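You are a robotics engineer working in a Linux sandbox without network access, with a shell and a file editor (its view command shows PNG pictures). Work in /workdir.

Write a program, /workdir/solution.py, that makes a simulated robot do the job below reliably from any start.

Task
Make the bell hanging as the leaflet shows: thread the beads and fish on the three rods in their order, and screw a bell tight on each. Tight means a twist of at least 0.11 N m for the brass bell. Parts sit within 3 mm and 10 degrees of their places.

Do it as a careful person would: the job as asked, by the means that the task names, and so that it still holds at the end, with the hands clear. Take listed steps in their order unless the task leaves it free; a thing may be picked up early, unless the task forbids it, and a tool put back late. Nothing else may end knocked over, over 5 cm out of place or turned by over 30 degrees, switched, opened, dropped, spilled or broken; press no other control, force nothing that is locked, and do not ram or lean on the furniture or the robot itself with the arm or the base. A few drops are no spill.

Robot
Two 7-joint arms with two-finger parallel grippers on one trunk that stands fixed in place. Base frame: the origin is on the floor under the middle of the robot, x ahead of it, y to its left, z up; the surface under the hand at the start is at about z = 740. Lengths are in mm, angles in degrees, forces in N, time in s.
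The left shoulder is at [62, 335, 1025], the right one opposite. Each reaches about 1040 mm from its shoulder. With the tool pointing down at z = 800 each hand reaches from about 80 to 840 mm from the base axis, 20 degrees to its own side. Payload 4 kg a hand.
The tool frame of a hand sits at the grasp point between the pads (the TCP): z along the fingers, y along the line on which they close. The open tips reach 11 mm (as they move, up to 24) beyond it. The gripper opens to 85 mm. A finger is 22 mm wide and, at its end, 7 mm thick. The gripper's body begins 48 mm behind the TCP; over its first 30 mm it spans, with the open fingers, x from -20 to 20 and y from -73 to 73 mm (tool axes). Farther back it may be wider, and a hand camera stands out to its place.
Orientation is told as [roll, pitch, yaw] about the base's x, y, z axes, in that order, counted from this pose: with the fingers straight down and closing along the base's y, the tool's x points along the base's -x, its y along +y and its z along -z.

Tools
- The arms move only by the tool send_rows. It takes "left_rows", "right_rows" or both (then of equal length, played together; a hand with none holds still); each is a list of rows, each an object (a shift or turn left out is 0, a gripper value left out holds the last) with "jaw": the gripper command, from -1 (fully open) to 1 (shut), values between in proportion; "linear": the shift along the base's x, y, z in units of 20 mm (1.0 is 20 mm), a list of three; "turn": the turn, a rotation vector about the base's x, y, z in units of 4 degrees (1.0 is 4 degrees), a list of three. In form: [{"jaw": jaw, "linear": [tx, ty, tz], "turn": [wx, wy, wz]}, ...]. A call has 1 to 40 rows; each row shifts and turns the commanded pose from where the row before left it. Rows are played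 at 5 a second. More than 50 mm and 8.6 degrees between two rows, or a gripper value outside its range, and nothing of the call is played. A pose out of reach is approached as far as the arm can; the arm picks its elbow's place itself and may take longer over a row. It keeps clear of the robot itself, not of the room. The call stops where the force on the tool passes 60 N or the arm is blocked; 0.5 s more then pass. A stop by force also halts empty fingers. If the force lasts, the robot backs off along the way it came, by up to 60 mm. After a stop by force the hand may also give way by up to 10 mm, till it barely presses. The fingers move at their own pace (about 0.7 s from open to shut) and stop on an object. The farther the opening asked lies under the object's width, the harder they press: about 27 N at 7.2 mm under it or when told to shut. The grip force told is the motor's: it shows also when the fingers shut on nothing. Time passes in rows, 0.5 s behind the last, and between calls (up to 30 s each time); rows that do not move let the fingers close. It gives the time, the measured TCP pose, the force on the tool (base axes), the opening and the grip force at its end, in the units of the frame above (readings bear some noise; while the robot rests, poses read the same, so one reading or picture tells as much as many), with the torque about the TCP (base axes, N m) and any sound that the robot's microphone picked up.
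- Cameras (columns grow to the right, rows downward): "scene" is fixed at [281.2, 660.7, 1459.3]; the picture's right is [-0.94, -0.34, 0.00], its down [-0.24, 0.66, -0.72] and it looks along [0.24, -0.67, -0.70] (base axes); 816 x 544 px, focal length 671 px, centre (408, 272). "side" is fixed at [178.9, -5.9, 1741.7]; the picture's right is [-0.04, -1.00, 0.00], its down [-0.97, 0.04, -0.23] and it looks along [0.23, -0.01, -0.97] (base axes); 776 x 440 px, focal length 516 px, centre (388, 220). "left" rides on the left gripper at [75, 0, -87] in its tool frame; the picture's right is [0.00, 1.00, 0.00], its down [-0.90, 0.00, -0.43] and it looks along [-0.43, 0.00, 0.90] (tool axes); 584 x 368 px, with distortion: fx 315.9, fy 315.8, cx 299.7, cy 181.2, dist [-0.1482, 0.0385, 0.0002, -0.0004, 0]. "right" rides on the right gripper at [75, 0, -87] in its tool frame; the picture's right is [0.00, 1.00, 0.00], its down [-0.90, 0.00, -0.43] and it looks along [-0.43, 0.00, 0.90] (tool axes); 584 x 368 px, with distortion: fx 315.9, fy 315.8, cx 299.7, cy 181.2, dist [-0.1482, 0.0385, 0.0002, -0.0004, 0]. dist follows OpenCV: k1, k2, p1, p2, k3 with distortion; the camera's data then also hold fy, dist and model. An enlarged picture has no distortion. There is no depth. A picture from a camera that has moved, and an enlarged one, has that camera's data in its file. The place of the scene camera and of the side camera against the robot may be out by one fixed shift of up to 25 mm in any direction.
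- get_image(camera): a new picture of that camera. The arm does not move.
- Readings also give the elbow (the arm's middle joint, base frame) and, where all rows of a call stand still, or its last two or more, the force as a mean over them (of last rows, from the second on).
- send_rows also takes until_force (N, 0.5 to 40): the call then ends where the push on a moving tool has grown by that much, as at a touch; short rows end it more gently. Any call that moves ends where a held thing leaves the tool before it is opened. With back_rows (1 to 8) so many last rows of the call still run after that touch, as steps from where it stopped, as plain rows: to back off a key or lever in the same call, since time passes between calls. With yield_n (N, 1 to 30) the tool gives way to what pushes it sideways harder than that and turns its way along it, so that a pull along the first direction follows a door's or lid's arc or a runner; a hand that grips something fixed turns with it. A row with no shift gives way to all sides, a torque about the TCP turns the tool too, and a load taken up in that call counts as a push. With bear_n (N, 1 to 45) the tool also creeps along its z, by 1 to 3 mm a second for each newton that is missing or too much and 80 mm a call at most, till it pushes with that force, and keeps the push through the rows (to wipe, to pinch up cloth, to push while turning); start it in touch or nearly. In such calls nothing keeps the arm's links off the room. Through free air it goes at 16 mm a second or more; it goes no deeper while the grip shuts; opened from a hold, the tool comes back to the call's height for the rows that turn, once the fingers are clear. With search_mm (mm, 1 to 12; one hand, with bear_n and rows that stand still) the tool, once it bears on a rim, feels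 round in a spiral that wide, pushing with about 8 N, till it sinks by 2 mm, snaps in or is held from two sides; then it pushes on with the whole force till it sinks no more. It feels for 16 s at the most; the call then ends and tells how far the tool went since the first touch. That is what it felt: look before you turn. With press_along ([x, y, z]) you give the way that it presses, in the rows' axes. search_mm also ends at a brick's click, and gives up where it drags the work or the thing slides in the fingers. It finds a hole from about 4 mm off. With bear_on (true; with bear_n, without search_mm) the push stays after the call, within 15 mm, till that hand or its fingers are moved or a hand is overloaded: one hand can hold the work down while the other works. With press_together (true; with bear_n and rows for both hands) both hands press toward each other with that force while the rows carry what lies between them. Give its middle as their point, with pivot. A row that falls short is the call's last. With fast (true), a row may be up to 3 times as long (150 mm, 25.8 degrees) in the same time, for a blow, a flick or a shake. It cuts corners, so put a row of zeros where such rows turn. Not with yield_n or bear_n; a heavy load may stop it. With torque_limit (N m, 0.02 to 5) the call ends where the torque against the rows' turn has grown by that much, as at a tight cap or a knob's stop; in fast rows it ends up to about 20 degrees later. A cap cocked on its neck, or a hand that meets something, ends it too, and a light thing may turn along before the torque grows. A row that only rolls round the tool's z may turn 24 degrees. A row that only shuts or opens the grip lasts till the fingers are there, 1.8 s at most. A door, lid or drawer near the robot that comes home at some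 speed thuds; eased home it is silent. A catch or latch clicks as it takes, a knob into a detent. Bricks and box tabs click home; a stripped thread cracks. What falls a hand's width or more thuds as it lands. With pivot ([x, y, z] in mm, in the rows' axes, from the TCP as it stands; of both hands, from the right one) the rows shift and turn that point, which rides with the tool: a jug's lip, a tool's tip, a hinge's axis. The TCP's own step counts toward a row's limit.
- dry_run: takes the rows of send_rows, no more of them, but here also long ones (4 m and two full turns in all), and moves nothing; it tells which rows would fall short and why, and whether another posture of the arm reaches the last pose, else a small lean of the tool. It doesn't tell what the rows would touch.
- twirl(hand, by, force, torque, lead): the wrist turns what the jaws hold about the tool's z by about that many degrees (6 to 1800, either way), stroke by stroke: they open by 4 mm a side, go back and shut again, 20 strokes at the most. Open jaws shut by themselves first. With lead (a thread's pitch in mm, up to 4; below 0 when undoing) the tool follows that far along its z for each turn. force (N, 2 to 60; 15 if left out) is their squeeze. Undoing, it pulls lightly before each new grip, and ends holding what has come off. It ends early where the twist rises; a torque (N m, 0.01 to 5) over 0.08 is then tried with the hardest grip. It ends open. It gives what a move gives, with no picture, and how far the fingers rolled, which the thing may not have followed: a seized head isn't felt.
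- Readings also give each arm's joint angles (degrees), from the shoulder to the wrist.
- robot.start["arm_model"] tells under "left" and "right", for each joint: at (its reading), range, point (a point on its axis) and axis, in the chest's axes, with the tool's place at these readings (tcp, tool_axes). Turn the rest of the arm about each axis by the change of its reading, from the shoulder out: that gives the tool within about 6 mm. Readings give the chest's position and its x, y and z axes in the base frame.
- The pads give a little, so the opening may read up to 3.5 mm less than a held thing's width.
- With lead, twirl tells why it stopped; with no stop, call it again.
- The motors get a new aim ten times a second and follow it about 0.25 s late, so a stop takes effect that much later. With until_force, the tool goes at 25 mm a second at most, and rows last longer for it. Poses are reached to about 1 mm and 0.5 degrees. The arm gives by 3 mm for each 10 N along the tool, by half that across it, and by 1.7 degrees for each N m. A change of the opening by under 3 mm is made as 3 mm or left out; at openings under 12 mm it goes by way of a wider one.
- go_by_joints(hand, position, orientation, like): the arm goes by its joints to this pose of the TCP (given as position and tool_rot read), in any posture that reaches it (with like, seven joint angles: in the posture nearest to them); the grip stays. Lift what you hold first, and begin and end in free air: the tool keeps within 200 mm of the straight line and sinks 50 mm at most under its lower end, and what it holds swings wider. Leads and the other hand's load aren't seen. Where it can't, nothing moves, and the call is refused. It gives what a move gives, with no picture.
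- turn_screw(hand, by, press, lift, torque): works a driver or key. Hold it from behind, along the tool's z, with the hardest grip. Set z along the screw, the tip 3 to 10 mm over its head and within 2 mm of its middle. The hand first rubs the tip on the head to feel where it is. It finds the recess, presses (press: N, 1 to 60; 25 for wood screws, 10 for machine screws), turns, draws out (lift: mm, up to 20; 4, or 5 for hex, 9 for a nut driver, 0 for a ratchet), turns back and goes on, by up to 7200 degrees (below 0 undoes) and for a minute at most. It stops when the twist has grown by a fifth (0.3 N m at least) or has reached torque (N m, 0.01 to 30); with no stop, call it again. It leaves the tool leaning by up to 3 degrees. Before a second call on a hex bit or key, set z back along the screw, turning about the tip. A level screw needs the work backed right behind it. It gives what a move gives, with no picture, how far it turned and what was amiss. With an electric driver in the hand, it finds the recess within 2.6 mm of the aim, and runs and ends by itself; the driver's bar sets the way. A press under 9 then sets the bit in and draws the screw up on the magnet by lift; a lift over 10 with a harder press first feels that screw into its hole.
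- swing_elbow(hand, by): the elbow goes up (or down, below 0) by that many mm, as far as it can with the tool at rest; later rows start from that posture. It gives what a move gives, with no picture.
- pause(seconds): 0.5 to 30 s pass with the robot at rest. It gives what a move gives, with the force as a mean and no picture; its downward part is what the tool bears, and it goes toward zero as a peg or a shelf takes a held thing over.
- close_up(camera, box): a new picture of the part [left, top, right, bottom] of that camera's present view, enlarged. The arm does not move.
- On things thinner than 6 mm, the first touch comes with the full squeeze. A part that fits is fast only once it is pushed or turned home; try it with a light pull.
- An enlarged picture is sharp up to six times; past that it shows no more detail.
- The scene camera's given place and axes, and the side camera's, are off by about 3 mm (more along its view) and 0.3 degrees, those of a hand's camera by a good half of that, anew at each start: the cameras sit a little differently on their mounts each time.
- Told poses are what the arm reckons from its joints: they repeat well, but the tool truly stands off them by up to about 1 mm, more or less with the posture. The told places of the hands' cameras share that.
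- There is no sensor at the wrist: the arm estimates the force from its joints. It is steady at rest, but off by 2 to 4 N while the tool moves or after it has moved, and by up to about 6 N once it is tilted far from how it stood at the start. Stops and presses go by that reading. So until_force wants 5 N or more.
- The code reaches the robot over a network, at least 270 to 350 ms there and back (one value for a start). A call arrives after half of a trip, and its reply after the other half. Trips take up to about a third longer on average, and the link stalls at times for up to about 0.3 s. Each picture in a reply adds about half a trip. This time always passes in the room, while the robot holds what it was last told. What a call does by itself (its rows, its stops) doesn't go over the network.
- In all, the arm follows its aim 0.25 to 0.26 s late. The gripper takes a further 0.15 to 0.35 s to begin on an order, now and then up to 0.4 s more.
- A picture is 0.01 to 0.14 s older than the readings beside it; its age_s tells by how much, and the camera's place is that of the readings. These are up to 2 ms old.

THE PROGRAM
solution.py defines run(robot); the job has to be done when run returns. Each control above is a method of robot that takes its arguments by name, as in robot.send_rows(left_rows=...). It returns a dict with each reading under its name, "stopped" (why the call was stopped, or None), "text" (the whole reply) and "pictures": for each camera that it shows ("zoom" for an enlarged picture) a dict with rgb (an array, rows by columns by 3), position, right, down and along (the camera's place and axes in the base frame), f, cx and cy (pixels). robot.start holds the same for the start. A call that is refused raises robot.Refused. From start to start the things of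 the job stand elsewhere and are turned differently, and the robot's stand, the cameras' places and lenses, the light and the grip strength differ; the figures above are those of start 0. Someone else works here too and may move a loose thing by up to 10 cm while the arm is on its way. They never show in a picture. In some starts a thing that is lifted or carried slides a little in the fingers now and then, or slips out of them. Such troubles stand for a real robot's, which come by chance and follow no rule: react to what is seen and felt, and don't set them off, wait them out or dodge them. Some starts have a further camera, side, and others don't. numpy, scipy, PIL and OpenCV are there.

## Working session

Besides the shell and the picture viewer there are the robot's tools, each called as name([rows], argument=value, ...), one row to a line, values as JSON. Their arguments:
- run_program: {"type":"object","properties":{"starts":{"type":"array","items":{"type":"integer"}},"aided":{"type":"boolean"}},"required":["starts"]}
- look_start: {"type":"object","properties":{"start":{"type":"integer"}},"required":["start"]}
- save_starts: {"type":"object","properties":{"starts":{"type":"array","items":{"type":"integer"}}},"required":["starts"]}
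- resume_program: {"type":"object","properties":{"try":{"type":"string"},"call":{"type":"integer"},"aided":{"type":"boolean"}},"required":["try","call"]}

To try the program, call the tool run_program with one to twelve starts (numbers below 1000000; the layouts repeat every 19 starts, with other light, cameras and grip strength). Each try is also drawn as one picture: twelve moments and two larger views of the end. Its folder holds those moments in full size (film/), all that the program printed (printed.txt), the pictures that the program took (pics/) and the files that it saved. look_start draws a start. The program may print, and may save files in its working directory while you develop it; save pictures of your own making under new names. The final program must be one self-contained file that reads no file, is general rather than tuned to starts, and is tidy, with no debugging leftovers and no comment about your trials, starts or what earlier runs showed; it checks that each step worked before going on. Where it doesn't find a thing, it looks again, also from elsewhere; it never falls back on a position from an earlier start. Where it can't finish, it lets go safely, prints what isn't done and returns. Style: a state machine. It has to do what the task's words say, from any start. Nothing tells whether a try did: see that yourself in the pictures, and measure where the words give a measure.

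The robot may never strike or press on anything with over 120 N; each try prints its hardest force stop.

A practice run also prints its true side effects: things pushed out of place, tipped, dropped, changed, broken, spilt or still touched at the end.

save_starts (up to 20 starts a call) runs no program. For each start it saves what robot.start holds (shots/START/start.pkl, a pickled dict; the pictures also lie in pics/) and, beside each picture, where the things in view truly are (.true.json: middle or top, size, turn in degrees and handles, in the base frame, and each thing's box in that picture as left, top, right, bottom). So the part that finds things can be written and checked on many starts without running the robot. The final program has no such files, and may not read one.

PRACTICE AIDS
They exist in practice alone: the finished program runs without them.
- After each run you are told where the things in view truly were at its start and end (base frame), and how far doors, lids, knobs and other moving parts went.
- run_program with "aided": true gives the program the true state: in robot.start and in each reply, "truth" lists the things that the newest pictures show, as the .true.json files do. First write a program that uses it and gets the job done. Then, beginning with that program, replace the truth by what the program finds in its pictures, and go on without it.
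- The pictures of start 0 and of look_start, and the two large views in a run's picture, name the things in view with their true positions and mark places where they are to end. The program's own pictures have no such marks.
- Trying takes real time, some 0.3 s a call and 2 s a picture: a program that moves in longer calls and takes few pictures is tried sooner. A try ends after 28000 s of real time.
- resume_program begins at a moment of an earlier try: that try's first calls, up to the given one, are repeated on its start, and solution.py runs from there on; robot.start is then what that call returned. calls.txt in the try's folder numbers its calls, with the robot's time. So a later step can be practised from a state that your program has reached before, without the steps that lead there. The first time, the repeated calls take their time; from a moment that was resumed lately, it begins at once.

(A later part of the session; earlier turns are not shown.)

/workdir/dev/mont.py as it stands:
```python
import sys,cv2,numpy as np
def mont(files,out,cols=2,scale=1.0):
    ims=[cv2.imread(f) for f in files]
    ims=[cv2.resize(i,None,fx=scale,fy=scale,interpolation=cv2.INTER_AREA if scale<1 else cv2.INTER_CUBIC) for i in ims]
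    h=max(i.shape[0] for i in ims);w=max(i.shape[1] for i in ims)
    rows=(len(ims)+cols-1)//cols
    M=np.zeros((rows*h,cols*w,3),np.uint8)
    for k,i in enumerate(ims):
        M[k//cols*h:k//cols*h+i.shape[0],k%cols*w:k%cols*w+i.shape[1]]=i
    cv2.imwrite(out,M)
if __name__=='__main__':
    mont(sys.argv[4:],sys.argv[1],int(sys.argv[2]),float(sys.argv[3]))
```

run_program(starts=[0])

```text
start 0: the program ran to its end; ended at 10 s after 11 calls; force stops 0; side effects: none; picture: runs/002_start0/film.png
truly, at the start (base frame, mm): red barrel bead middle [353.0, -147.0, 756.0], turned -17.0 degrees; green fish middle [466.0, 285.0, 762.0], turned -152.0 degrees; yellow barrel bead middle [554.0, 112.0, 756.0], turned 0.0 degrees; yellow barrel bead middle [406.0, -217.0, 756.0], turned 138.0 degrees; orange fish middle [532.0, 342.0, 762.0], turned -52.0 degrees; white barrel bead middle [485.0, -190.0, 756.0], turned -90.0 degrees; blue fish middle [619.0, -42.0, 762.0], turned -36.0 degrees; red barrel bead middle [527.0, 272.0, 756.0], turned -75.0 degrees; red barrel bead middle [308.0, -305.0, 756.0], turned -56.0 degrees; green fish middle [359.0, 12.0, 762.0], turned -27.0 degrees; yellow barrel bead middle [616.0, 142.0, 756.0], turned 62.0 degrees; brass bell middle [401.0, -147.0, 768.0], turned 86.0 degrees; brass bell middle [483.0, -239.0, 768.0], turned 32.0 degrees; brass bell middle [330.0, -209.0, 768.0], turned 36.0 degrees; bell peg strip middle [465.0, -280.0, 757.0], turned -90.0 degrees; hanging bar middle [500.0, 10.0, 825.0], turned -90.0 degrees
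truly, at the end (base frame, mm): red barrel bead middle [353.0, -147.0, 756.0], turned -17.0 degrees; green fish middle [466.0, 285.0, 762.0], turned -152.0 degrees; yellow barrel bead middle [554.0, 112.0, 756.0], turned 0.0 degrees; yellow barrel bead middle [406.0, -217.0, 756.0], turned 138.0 degrees; orange fish middle [532.0, 342.0, 762.0], turned -52.0 degrees; white barrel bead middle [485.0, -190.0, 756.0], turned -90.0 degrees; blue fish middle [619.0, -42.0, 762.0], turned -36.0 degrees; red barrel bead middle [527.0, 272.0, 756.0], turned -75.0 degrees; red barrel bead middle [308.0, -305.0, 756.0], turned -56.0 degrees; green fish middle [359.0, 12.0, 762.0], turned -27.0 degrees; yellow barrel bead middle [616.0, 142.0, 756.0], turned 62.0 degrees; brass bell middle [401.0, -147.0, 768.0], turned 86.0 degrees; brass bell middle [483.0, -239.0, 768.0], turned 32.0 degrees; brass bell middle [330.0, -209.0, 768.0], turned 36.0 degrees; bell peg strip middle [465.0, -280.0, 757.0], turned -90.0 degrees; fish peg strip middle [465.0, 210.0, 763.0], turned -90.0 degrees
26.4, -18.9, 70.8, 25.8, 65.6, 135.1]
left_elbow: [234.0, 266.0, 1403.2]
right_position: [460.5, -288.6, 1033.2]
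right_tool_rot: [0.0, 0.0, 0.0]
right_ft_force: [-0.6, 1.9, -1.2]
right_torque: [-0.28, -0.1, 0.07]
right_finger_gap: 85.1
right_gripper_force: 0.0
right_joint angles: [-42.8, 38.0, -85.2, 91.2, 38.0, 86.1, 135.9]
right_elbow: [239.1, -511.0, 1360.0]
left joints allow a turn about the tool's z of: [50.0, -360.0]
chest position: [0.1, 0.1, 1024.8]
chest axes: [[1.0, 0.0, 0.0], [0.0, 1.0, 0.0], [0.0, 0.0, 1.0]] []
taken
2.10 times; it has an f, cx and cy of its own {'position': array([ 494.6,   59.6, 1138.9]), 'right': array([-0.0021,  1.    , -0.001 ]), 'down': array([0.6377, 0.0021, 0.7702]), 'along': array([ 0.7702,  0.0009, -0.6377]), 'f': 664.9, 'cx': 523.3, 'cy': 374.5, 'age_s': 0.125, 'rgb': (372, 584, 3)}
2.12 times; it has an f, cx and cy of its own {'position': array([ 494.6,   59.6, 1138.8]), 'right': array([-0.0021,  1.    , -0.001 ]), 'down': array([0.6378, 0.002 , 0.7702]), 'along': array([ 0.7702,  0.001 , -0.6378]), 'f': 670.7, 'cx': 104.2, 'cy': 374.6, 'age_s': 0.107, 'rgb': (372, 584, 3)}
2.15 times; it has an f, cx and cy of its own {'position': array([ 494.6,   59.6, 1138.8]), 'right': array([-0.0021,  1.    , -0.001 ]), 'down': array([0.6378, 0.002 , 0.7702]), 'along': array([ 0.7702,  0.0009, -0.6378]), 'f': 677.8, 'cx': 524.7, 'cy': 71.2, 'age_s': 0.128, 'rgb': (372, 584, 3)}
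2.17 times; it has an f, cx and cy of its own {'position': array([ 494.6,   59.6, 1138.8]), 'right': array([-0.0021,  1.    , -0.001 ]), 'down': array([0.6378, 0.002 , 0.7702]), 'along': array([ 0.7702,  0.001 , -0.6378]), 'f': 684.6, 'cx': 103.0, 'cy': 71.1, 'age_s': 0.11, 'rgb': (372, 584, 3)}
1.8268847465515137 t: 7.4
left_position: [449.9, 300.1, 1089.9]
left_tool_rot: [-0.1, -0.2, 0.0]
left_ft_force: [-0.6, -0.5, -1.0]
left_torque: [0.13, -0.11, -0.1]
left_finger_gap: 85.1
left_gripper_force: 0.0
left_joint angles: [-11.2, 11.8, -19.4, 85.8, 3.8, 82.9, 171.7]
left_elbow: [141.0, 352.0, 1437.1]
right_position: [460.5, -288.6, 1033.2]
right_tool_rot: [0.0, 0.0, 0.0]
right_ft_force: [-0.1, 1.6, -1.0]
right_torque: [-0.23, -0.04, 0.08]
right_finger_gap: 85.1
right_gripper_force: 0.1
right_joint angles: [-42.8, 38.0, -85.2, 91.2, 38.0, 86.1, 135.9]
right_elbow: [239.1, -511.0, 1360.0]
left joints allow a turn about the tool's z of: [0.0, -360.0]
chest position: [0.1, 0.1, 1024.8]
chest axes: [[1.0, 0.0001, 0.0], [-0.0001, 1.0, 0.0], [0.0, 0.0, 1.0]] []
```

```bash
cd /workdir; ls -R runs/002_start0 | head -60; cat runs/002_start0/calls.txt; head -60 runs/002_start0/printed.txt; python3 dev/mont.py view/a.png 2 1.3 runs/002_start0/pics/00[1-9]*.png
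```

```text
runs/002_start0:
calls.txt
film
film.png
pics
printed.txt
solution.py

runs/002_start0/film:
00_0s.png
01_0s.png
02_0s.png
03_7s.png
04_7s.png
05_7s.png
06_7s.png
07_7s.png
08_7s.png
09_10s.png
10_10s.png
11_10s.png

runs/002_start0/pics:
000_left.json
000_left.png
000_right.json
000_right.png
000_scene.json
000_scene.png
000_side.json
000_side.png
002_left.json
002_left.png
003_zoom.json
003_zoom.png
004_zoom.json
004_zoom.png
005_zoom.json
005_zoom.png
006_zoom.json
006_zoom.png
009_zoom.json
009_zoom.png
010_zoom.json
010_zoom.png
011_zoom.json
011_zoom.png
012_zoom.json
012_zoom.png
1 1.8 s send_rows
2 2.3 s get_image
3 2.9 s close_up
4 3.5 s close_up
5 4.1 s close_up
6 4.7 s close_up
7 7.4 s send_rows
8 7.9 s close_up
9 8.5 s close_up
10 9.1 s close_up
11 9.7 s close_up
['Refused', 'start']
1.2807104587554932 t: 1.8
left_position: [599.5, 59.5, 1090.3]
left_tool_rot: [0.0, -25.0, 0.2]
left_ft_force: [-1.4, -0.2, 1.1]
left_torque: [0.01, -0.09, 0.0]
left_finger_gap: 85.1
left_gripper_force: 0.0
left_joint angles: [22.1, 26.4, -18.9, 70.8, 25.8, 65.6, 135.1]
left_elbow: [234.0, 266.0, 1403.2]
right_position: [460.5, -288.6, 1033.2]
right_tool_rot: [0.0, 0.0, 0.0]
right_ft_force: [-0.6, 1.9, -1.2]
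right_torque: [-0.28, -0.1, 0.07]
right_finger_gap: 85.1
right_gripper_force: 0.0
right_joint angles: [-42.8, 38.0, -85.2, 91.2, 38.0, 86.1, 135.9]
right_elbow: [239.1, -511.0, 1360.0]
left joints allow a turn about the tool's z of: [50.0, -360.0]
chest position: [0.1, 0.1, 1024.8]
chest axes: [[1.0, 0.0, 0.0], [0.0, 1.0, 0.0], [0.0, 0.0, 1.0]] []
taken
2.10 times; it has an f, cx and cy of its own {'position': array([ 494.6,   59.6, 1138.9]), 'right': array([-0.0021,  1.    , -0.001 ]), 'down': array([0.6377, 0.0021, 0.7702]), 'along': array([ 0.7702,  0.0009, -0.6377]), 'f': 664.9, 'cx': 523.3, 'cy': 374.5, 'age_s': 0.125, 'rgb': (372, 584, 3)}
2.12 times; it has an f, cx and cy of its own {'position': array([ 494.6,   59.6, 1138.8]), 'right': array([-0.0021,  1.    , -0.001 ]), 'down': array([0.6378, 0.002 , 0.7702]), 'along': array([ 0.7702,  0.001 , -0.6378]), 'f': 670.7, 'cx': 104.2, 'cy': 374.6, 'age_s': 0.107, 'rgb': (372, 584, 3)}
2.15 times; it has an f, cx and cy of its own {'position': array([ 494.6,   59.6, 1138.8]), 'right': array([-0.0021,  1.    , -0.001 ]), 'down': array([0.6378, 0.002 , 0.7702]), 'along': array([ 0.7702,  0.0009, -0.6378]), 'f': 677.8, 'cx': 524.7, 'cy': 71.2, 'age_s': 0.128, 'rgb': (372, 584, 3)}
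2.17 times; it has an f, cx and cy of its own {'position': array([ 494.6,   59.6, 1138.8]), 'right': array([-0.0021,  1.    , -0.001 ]), 'down': array([0.6378, 0.002 , 0.7702]), 'along': array([ 0.7702,  0.001 , -0.6378]), 'f': 684.6, 'cx': 103.0, 'cy': 71.1, 'age_s': 0.11, 'rgb': (372, 584, 3)}
1.8268847465515137 t: 7.4
left_position: [449.9, 300.1, 1089.9]
left_tool_rot: [-0.1, -0.2, 0.0]
left_ft_force: [-0.6, -0.5, -1.0]
left_torque: [0.13, -0.11, -0.1]
left_finger_gap: 85.1
left_gripper_force: 0.0
left_joint angles: [-11.2, 11.8, -19.4, 85.8, 3.8, 82.9, 171.7]
left_elbow: [141.0, 352.0, 1437.1]
right_position: [460.5, -288.6, 1033.2]
right_tool_rot: [0.0, 0.0, 0.0]
right_ft_force: [-0.1, 1.6, -1.0]
right_torque: [-0.23, -0.04, 0.08]
right_finger_gap: 85.1
right_gripper_force: 0.1
right_joint angles: [-42.8, 38.0, -85.2, 91.2, 38.0, 86.1, 135.9]
right_elbow: [239.1, -511.0, 1360.0]
left joints allow a turn about the tool's z of: [0.0, -360.0]
chest position: [0.1, 0.1, 1024.8]
chest axes: [[1.0, 0.0001, 0.0], [-0.0001, 1.0, 0.0], [0.0, 0.0, 1.0]] []
```

View /workdir/view/a.png

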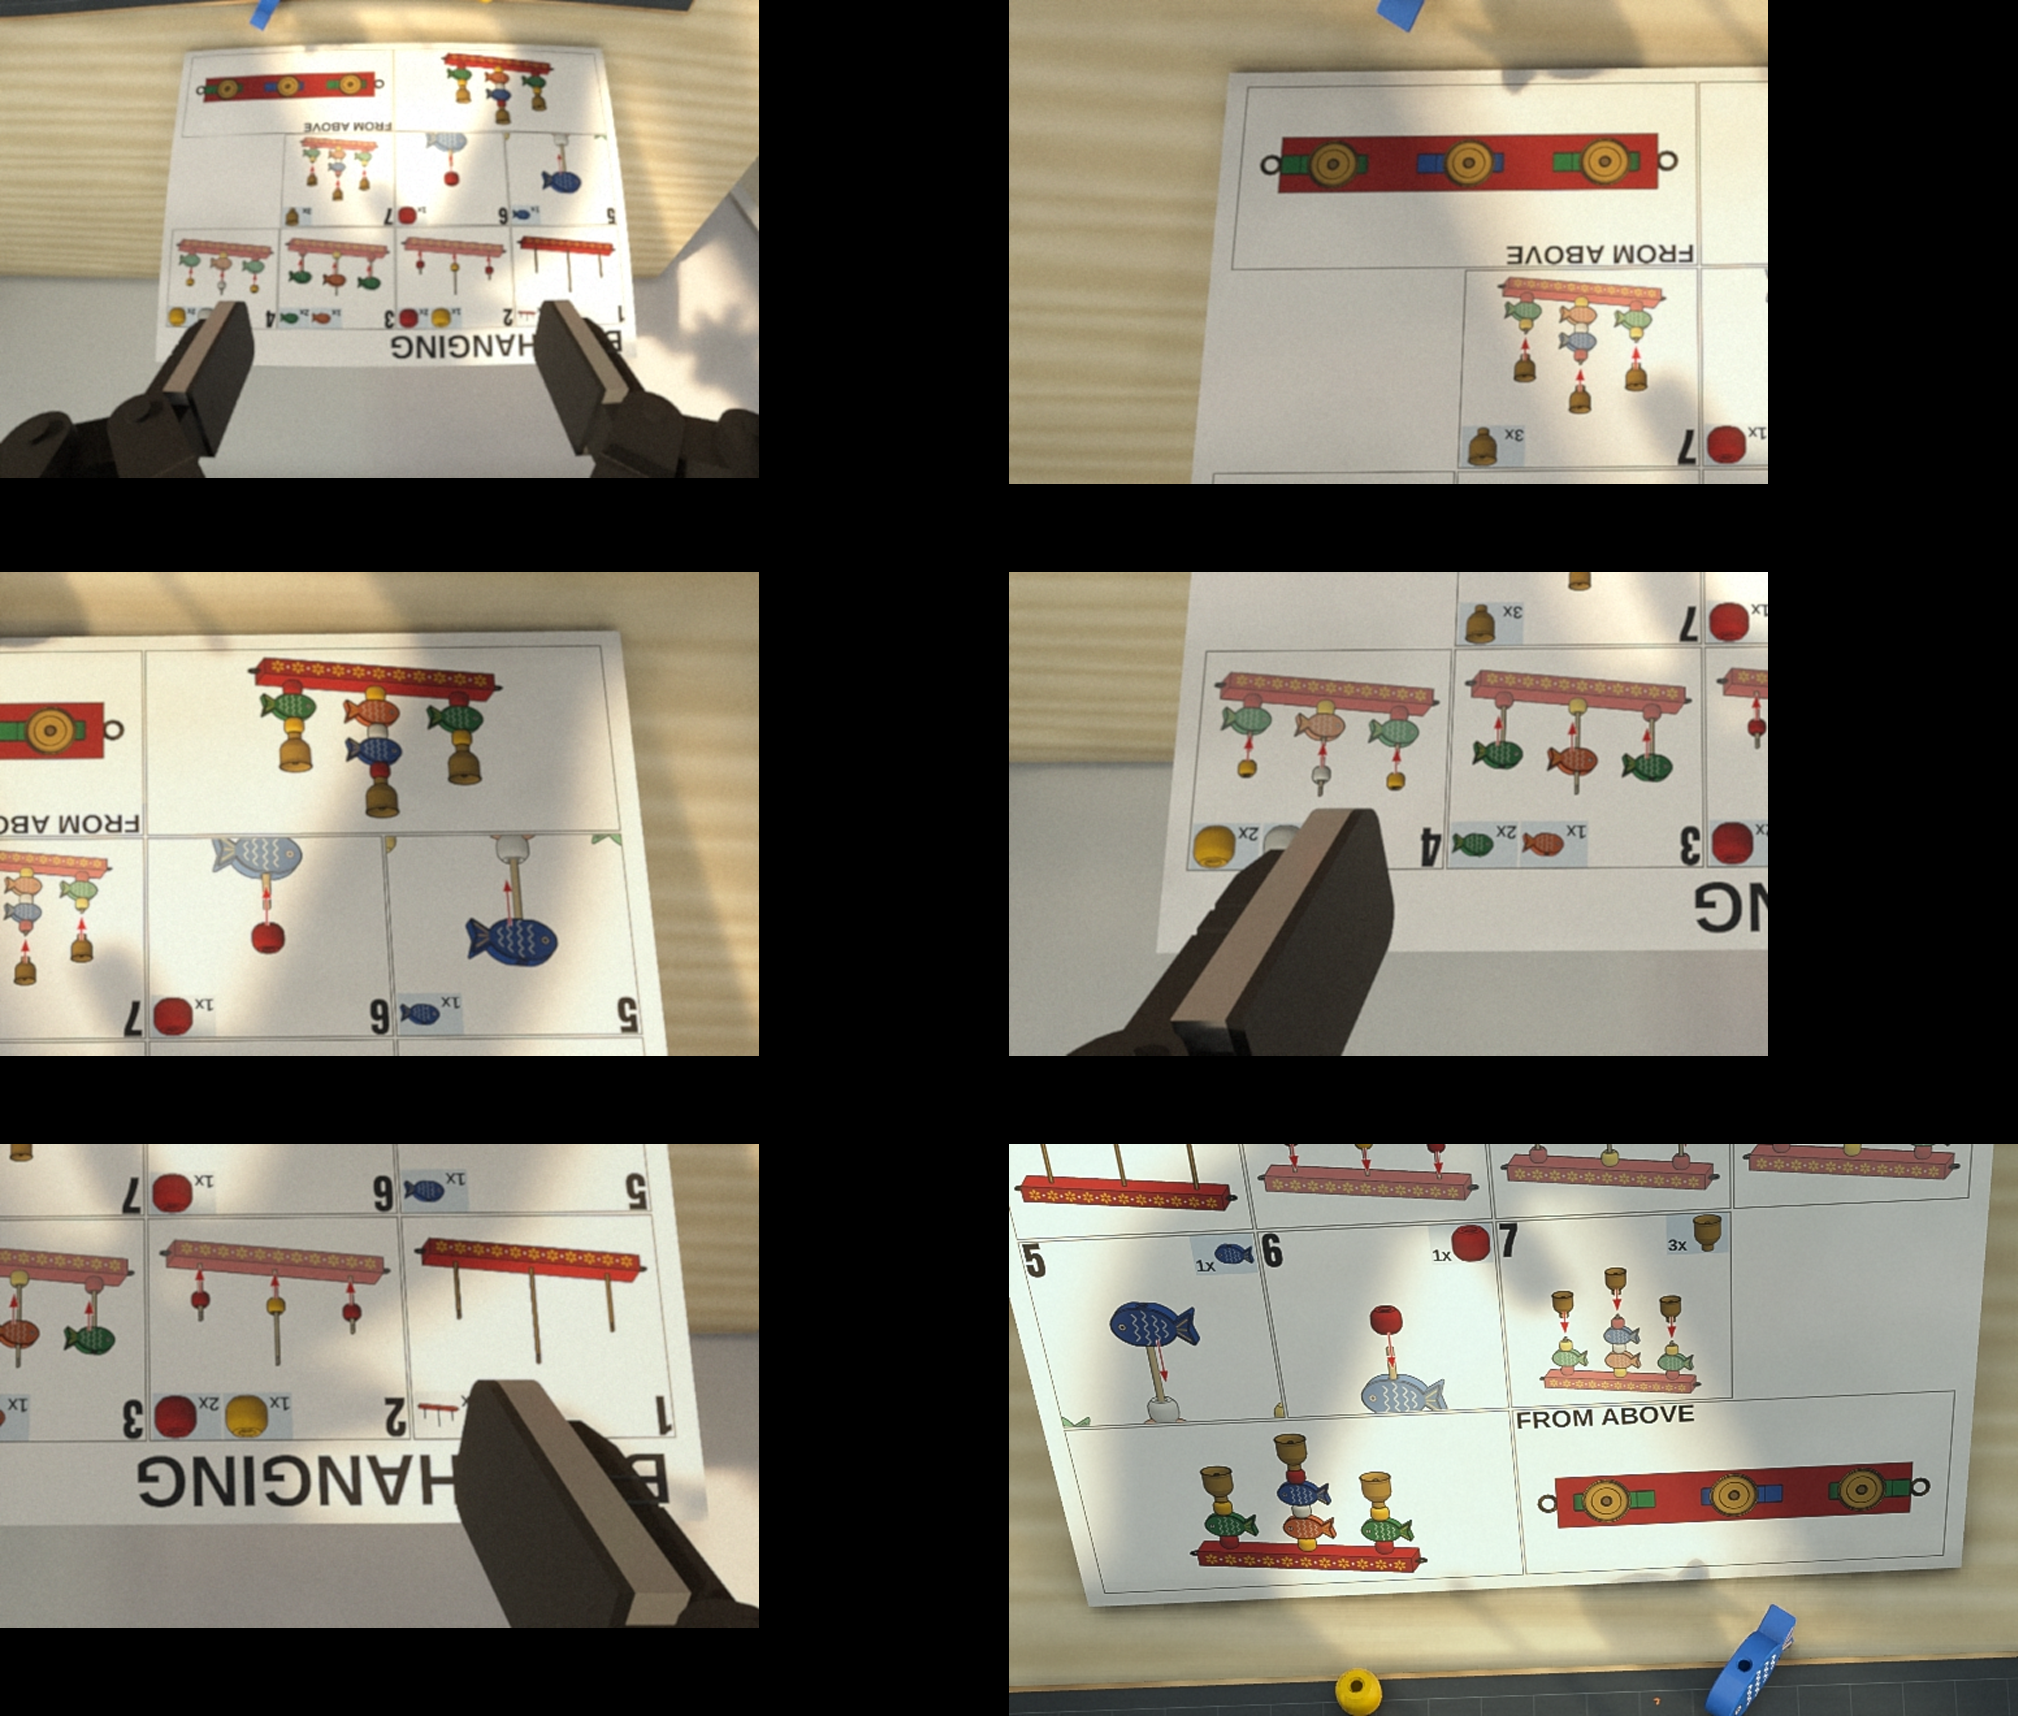

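```bash
cd /workdir; python3 dev/mont.py view/a.png 2 1 runs/002_start0/pics/01*.png; cat runs/002_start0/pics/010_zoom.json
```

```text
{"position": [281.2, 660.7, 1459.3], "right": [-0.9409, -0.3386, 0.0], "down": [-0.2361, 0.6562, -0.7167], "along": [0.2427, -0.6744, -0.6974], "f": 2146.9, "cx": 369.6, "cy": 262.4, "age_s": 0.125}
```

View /workdir/view/a.png

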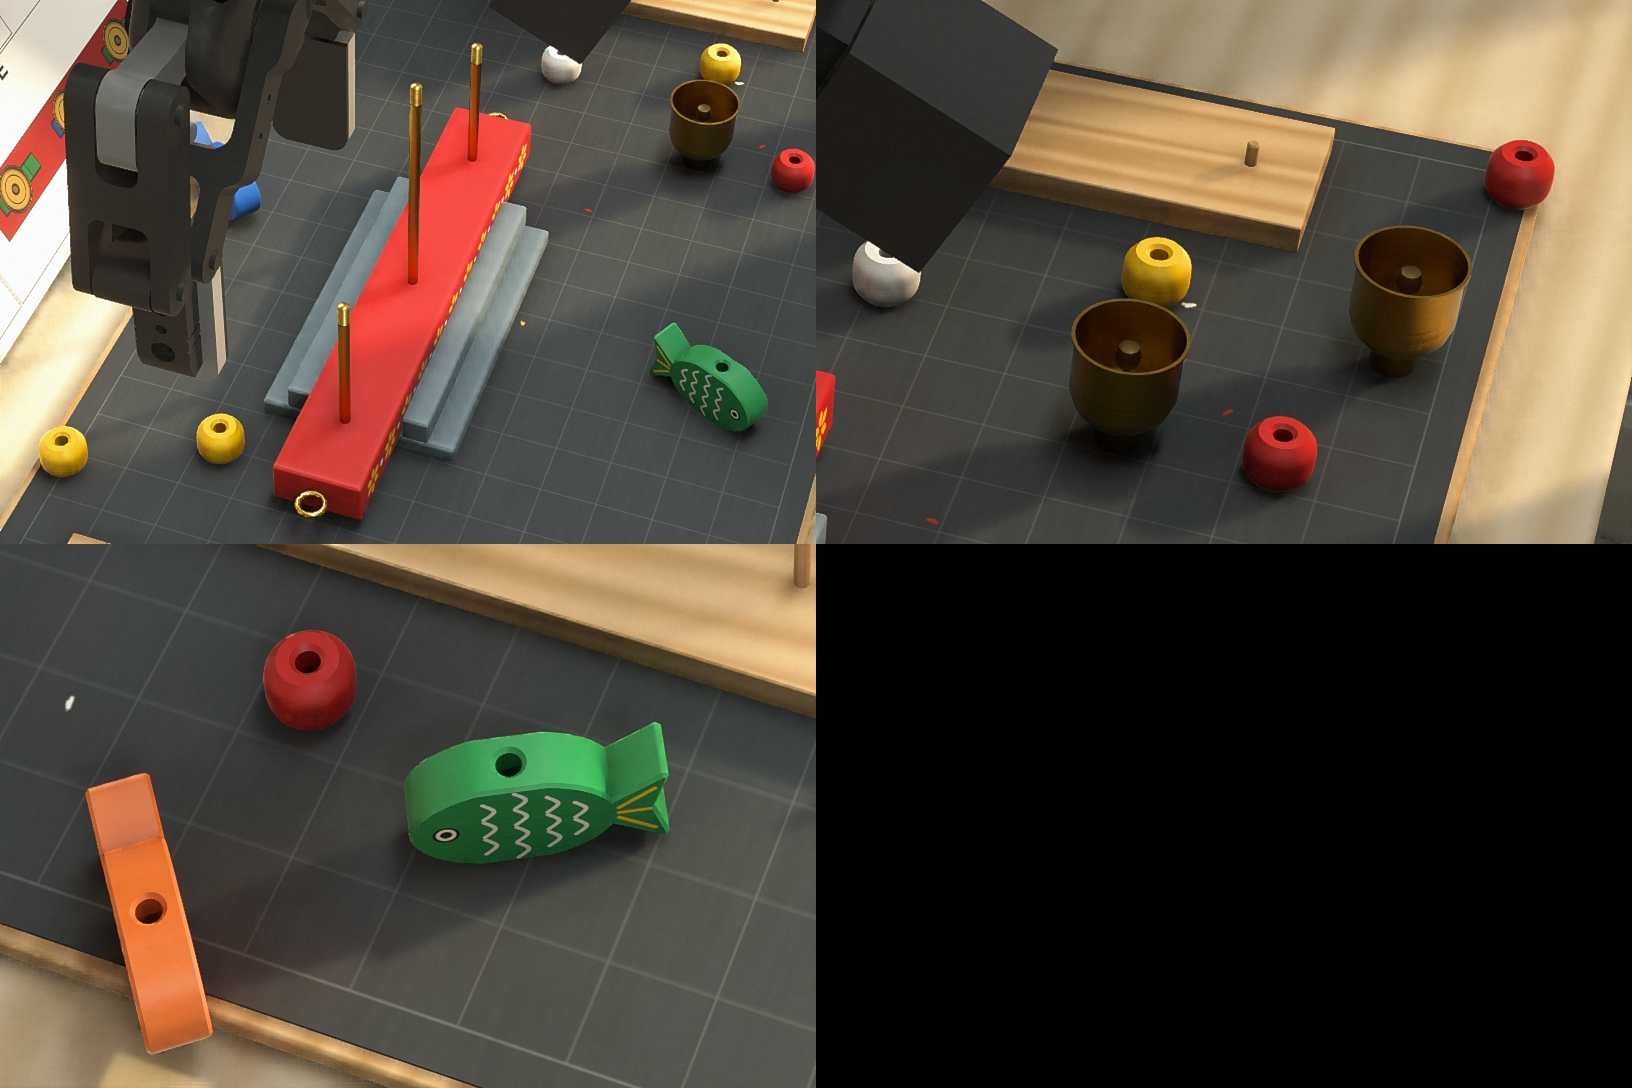

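View /workdir/runs/002_start0/film.png

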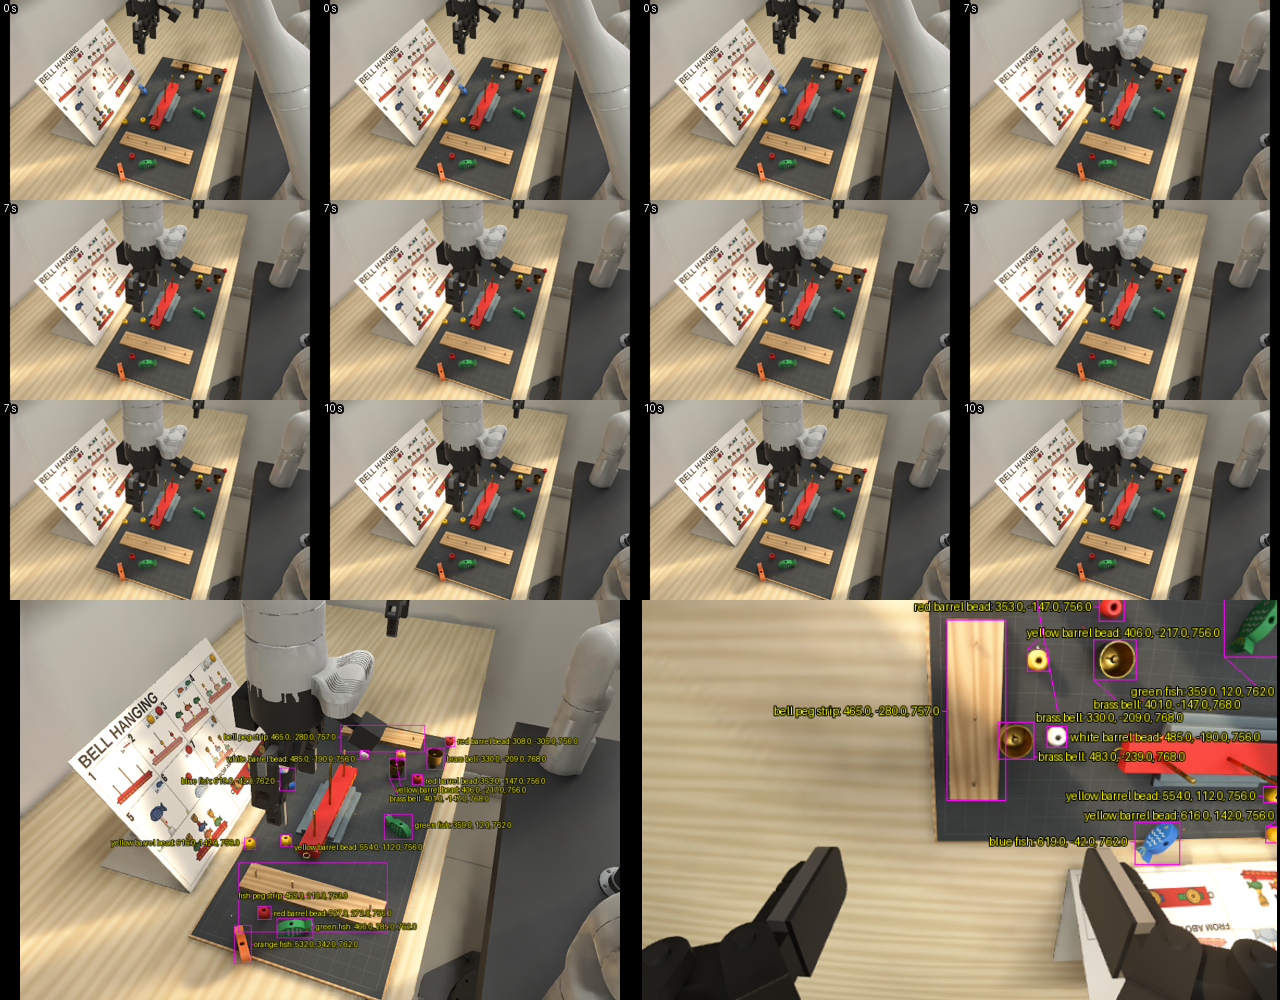

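```bash
cd /workdir; python3 - <<'E'
import json,pickle,numpy as np,sys,pkgutil
from scipy.spatial.transform import Rotation as Rot
print(sorted(m.name for m in pkgutil.iter_modules() if 'site-packages' in str(m.module_finder)))
import cv2,scipy;print(cv2.__version__,scipy.__version__,np.__version__)
np.set_printoptions(precision=3,suppress=True,linewidth=200)
R0=np.diag([-1.,1,-1])
for s in range(19):
    d=pickle.load(open(f'shots/{s}/start.pkl','rb'))
    for h in ['left','right']:
        p=np.array(d[h+'_position']);R=Rot.from_euler('xyz',d[h+'_tool_rot'],degrees=True).as_matrix()@R0
        c=d['pictures'][h]
        print(s,h,R.T@(c['position']-p),R.T@c['along'],c['f'],c['cx'],c['cy'],c['dist'][:2],c['rgb'].shape,d[h+'_joint angles'])
    print('  scene',d['pictures']['scene']['f'],d['pictures']['scene']['rgb'].shape, d['pictures']['scene'].get('dist'))
E
which gcc g++ cc clang
```

```text
['OpenGL', 'PIL', 'absl', 'etils', 'fsspec', 'glfw', 'importlib_resources', 'mujoco', 'numpy', 'scipy', 'typing_extensions', 'zipp']
4.12.0 1.16.1 2.3.5
0 left [ 75.299   0.531 -88.5  ] [-0.428 -0.002  0.904] 315.9 299.7 181.2 [-0.148  0.038] (368, 584, 3) [18.0, 35.0, -22.5, 54.8, 12.7, 92.3, 143.7]
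0 right [ 74.7   1.2 -86.8] [-0.43  -0.001  0.903] 315.9 299.7 181.2 [-0.148  0.038] (368, 584, 3) [-42.8, 38.0, -85.2, 91.2, 38.0, 86.0, 135.9]
  scene 670.9 (544, 816, 3) None
1 left [ 74.9     0.054 -88.1  ] [-0.431 -0.     0.902] 315.9 299.7 181.2 [-0.148  0.038] (368, 584, 3) [-15.7, 24.4, -60.5, 87.3, 21.4, 80.8, 134.1]
1 right [ 74.048   0.5   -87.029] [-0.43  -0.     0.903] 315.9 299.7 181.2 [-0.148  0.038] (368, 584, 3) [-25.4, 31.6, -60.9, 87.7, 28.0, 77.2, 141.8]
  scene 666.3 (544, 816, 3) None
2 left [ 74.955  -0.1   -88.569] [-0.431  0.     0.903] 315.9 299.7 181.2 [-0.148  0.038] (368, 584, 3) [-4.1, 19.5, -41.7, 85.7, 13.0, 79.8, 141.7]
2 right [ 73.6  -0.3 -86.7] [-0.43   0.001  0.902] 315.9 299.7 181.2 [-0.148  0.038] (368, 584, 3) [-32.7, 20.7, -73.2, 86.2, 19.8, 87.7, 139.8]
  scene 706.8 (544, 816, 3) None
3 left [ 75.101  -0.469 -88.7  ] [-0.43  -0.002  0.903] 315.9 299.7 181.2 [-0.148  0.038] (368, 584, 3) [17.1, 21.5, -21.5, 74.2, 7.7, 85.7, 142.1]
3 right [ 75.4    -1.648 -87.203] [-0.431 -0.001  0.902] 315.9 299.7 181.2 [-0.148  0.038] (368, 584, 3) [-44.0, 39.3, -86.6, 92.9, 39.3, 85.5, 134.9]
  scene 693.4 (544, 816, 3) None
4 left [ 74.955  -0.5   -88.569] [-0.43   0.     0.903] 315.9 299.7 181.2 [-0.148  0.038] (368, 584, 3) [7.5, 22.7, -33.3, 82.4, 12.4, 78.7, 138.9]
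4 right [ 74.749  -1.3   -86.731] [-0.429  0.001  0.903] 315.9 299.7 181.2 [-0.148  0.038] (368, 584, 3) [-41.8, 28.1, -77.0, 80.9, 27.3, 92.0, 147.5]
  scene 721.1 (544, 816, 3) None
5 left [ 75.1   0.2 -88.1] [-0.43   0.     0.903] 315.9 299.7 181.2 [-0.148  0.038] (368, 584, 3) [-6.7, 21.0, -26.3, 87.0, 9.5, 74.2, 159.3]
5 right [ 74.998   1.131 -86.8  ] [-0.43  -0.     0.903] 315.9 299.7 181.2 [-0.148  0.038] (368, 584, 3) [-30.7, 33.4, -68.6, 88.5, 31.4, 79.7, 139.7]
  scene 613.4 (544, 816, 3) None
6 left [ 74.8    -0.069 -88.   ] [-0.43  -0.     0.903] 315.9 299.7 181.2 [-0.148  0.038] (368, 584, 3) [36.1, 30.1, 62.1, 85.4, -26.7, 80.5, -152.9]
6 right [ 74.6   -0.17 -86.8 ] [-0.429 -0.     0.903] 315.9 299.7 181.2 [-0.148  0.038] (368, 584, 3) [14.6, 20.6, -24.2, 70.0, 8.3, 91.1, 142.7]
  scene 688.1 (544, 816, 3) None
7 left [ 74.947   0.116 -88.131] [-0.432  0.002  0.902] 315.9 299.7 181.2 [-0.148  0.038] (368, 584, 3) [123.8, -47.5, 81.9, 90.8, 47.3, 95.4, 139.9]
7 right [ 74.049   0.03  -86.829] [-0.431  0.001  0.903] 315.9 299.7 181.2 [-0.148  0.038] (368, 584, 3) [13.8, 24.5, -28.1, 80.3, 11.6, 78.0, 138.0]
  scene 659.4 (544, 816, 3) None
8 left [ 74.6  -0.2 -88.8] [-0.431  0.001  0.902] 315.9 299.7 181.2 [-0.148  0.038] (368, 584, 3) [-0.4, 28.5, -33.6, 74.6, 15.5, 81.3, 147.8]
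8 right [ 74.049  -1.248 -86.832] [-0.43   0.     0.903] 315.9 299.7 181.2 [-0.148  0.038] (368, 584, 3) [-40.6, 27.6, -89.0, 89.2, 27.6, 90.1, 131.9]
  scene 747.3 (544, 816, 3) None
9 left [ 75.4  -0.2 -88.9] [-0.431  0.001  0.902] 315.9 299.7 181.2 [-0.148  0.038] (368, 584, 3) [24.3, 24.0, -16.6, 63.7, 6.7, 93.1, 140.8]
9 right [ 75.949  -0.8   -86.733] [-0.43   0.002  0.903] 315.9 299.7 181.2 [-0.148  0.038] (368, 584, 3) [119.2, -33.2, 80.5, 87.6, 33.0, 97.1, 144.2]
  scene 735.4 (544, 816, 3) None
10 left [ 74.9   0.5 -88.6] [-0.431 -0.     0.902] 315.9 299.7 181.2 [-0.148  0.038] (368, 584, 3) [133.7, -43.1, 87.2, 95.7, 43.1, 87.8, 130.4]
10 right [ 74.403   0.892 -86.899] [-0.431  0.     0.903] 315.9 299.7 181.2 [-0.148  0.038] (368, 584, 3) [11.3, 36.1, -30.7, 67.4, 17.6, 80.9, 140.1]
  scene 632.7 (544, 816, 3) None
11 left [ 75.355  -0.355 -88.568] [-0.431  0.002  0.902] 315.9 299.7 181.2 [-0.148  0.038] (368, 584, 3) [22.1, 23.6, -18.4, 70.1, 7.2, 87.4, 140.6]
11 right [ 75.748  -1.3   -87.032] [-0.43   0.001  0.903] 315.9 299.7 181.2 [-0.148  0.038] (368, 584, 3) [123.0, -42.1, 77.7, 95.8, 41.1, 93.8, 133.9]
  scene 670.1 (544, 816, 3) None
12 left [ 75.602  -0.104 -88.1  ] [-0.43  -0.001  0.903] 315.9 299.7 181.2 [-0.148  0.038] (368, 584, 3) [14.0, 26.5, -31.2, 77.7, 13.5, 79.4, 134.8]
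12 right [ 75.901  -0.819 -86.699] [-0.431  0.     0.903] 315.9 299.7 181.2 [-0.148  0.038] (368, 584, 3) [108.4, -35.3, 73.2, 94.4, 33.9, 96.0, 145.3]
  scene 682.5 (544, 816, 3) None
13 left [ 74.701  -0.424 -88.499] [-0.43  -0.     0.903] 315.9 299.7 181.2 [-0.148  0.038] (368, 584, 3) [-25.5, 33.7, -67.5, 81.8, 30.9, 84.6, 138.7]
13 right [ 74.55   -0.918 -86.932] [-0.43  -0.001  0.903] 315.9 299.7 181.2 [-0.148  0.038] (368, 584, 3) [-10.2, 17.3, -45.7, 85.6, 12.4, 82.2, 144.2]
  scene 584.2 (544, 816, 3) None
14 left [ 75.   -0.3 -88.5] [-0.43   0.     0.903] 315.9 299.7 181.2 [-0.148  0.038] (368, 584, 3) [-9.1, 26.5, -39.8, 79.4, 16.9, 80.1, 149.4]
14 right [ 74.848  -1.3   -86.931] [-0.429  0.     0.903] 315.9 299.7 181.2 [-0.148  0.038] (368, 584, 3) [-42.9, 31.7, -81.3, 84.7, 31.3, 89.9, 143.1]
  scene 600.1 (544, 816, 3) None
15 left [ 75.5     0.332 -88.3  ] [-0.43  -0.002  0.903] 315.9 299.7 181.2 [-0.148  0.038] (368, 584, 3) [-8.4, 15.9, -21.8, 85.2, 5.9, 80.1, 166.3]
15 right [ 75.7   1.  -86.8] [-0.43  -0.002  0.903] 315.9 299.7 181.2 [-0.148  0.038] (368, 584, 3) [10.7, 19.5, -26.3, 77.7, 8.5, 84.8, 143.5]
  scene 624.3 (544, 816, 3) None
16 left [ 75.   -0.3 -88.3] [-0.429  0.     0.903] 315.9 299.7 181.2 [-0.148  0.038] (368, 584, 3) [24.2, 37.8, -17.4, 46.5, 10.6, 96.9, 143.2]
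16 right [ 75.2  -1.3 -86.6] [-0.43   0.001  0.903] 315.9 299.7 181.2 [-0.148  0.038] (368, 584, 3) [35.3, 17.8, 62.9, 84.0, -15.9, 87.8, -152.9]
  scene 614.7 (544, 816, 3) None
17 left [ 74.946   0.4   -88.531] [-0.431 -0.001  0.902] 315.9 299.7 181.2 [-0.148  0.038] (368, 584, 3) [-1.5, 20.5, -21.5, 81.1, 7.5, 79.7, 159.9]
17 right [ 74.75    1.169 -87.031] [-0.432 -0.001  0.902] 315.9 299.7 181.2 [-0.148  0.038] (368, 584, 3) [-27.4, 31.6, -67.6, 80.3, 29.1, 86.9, 141.3]
  scene 557.8 (544, 816, 3) None
18 left [ 75.1  -0.3 -88.5] [-0.432  0.     0.902] 315.9 299.7 181.2 [-0.148  0.038] (368, 584, 3) [-33.5, 34.1, -74.3, 85.7, 32.9, 84.9, 138.9]
18 right [ 75.349  -1.18  -86.671] [-0.432 -0.     0.902] 315.9 299.7 181.2 [-0.148  0.038] (368, 584, 3) [3.3, 19.9, -35.9, 78.4, 11.5, 85.3, 141.5]
  scene 597.7 (544, 816, 3) Nonewhich: no gcc in (/usr/local/sbin:/usr/local/bin:/usr/sbin:/usr/bin:/sbin:/bin)
which: no g++ in (/usr/local/sbin:/usr/local/bin:/usr/sbin:/usr/bin:/sbin:/bin)
which: no cc in (/usr/local/sbin:/usr/local/bin:/usr/sbin:/usr/bin:/sbin:/bin)
which: no clang in (/usr/local/sbin:/usr/local/bin:/usr/sbin:/usr/bin:/sbin:/bin)
```

```bash
cd /workdir; python3 dev/mont.py view/a.png 3 1 shots/{1,2,3,4,6,7,8,9,10,12,13,15,16,17,18}/pics/000_right.png
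```

```text
(no output)
```

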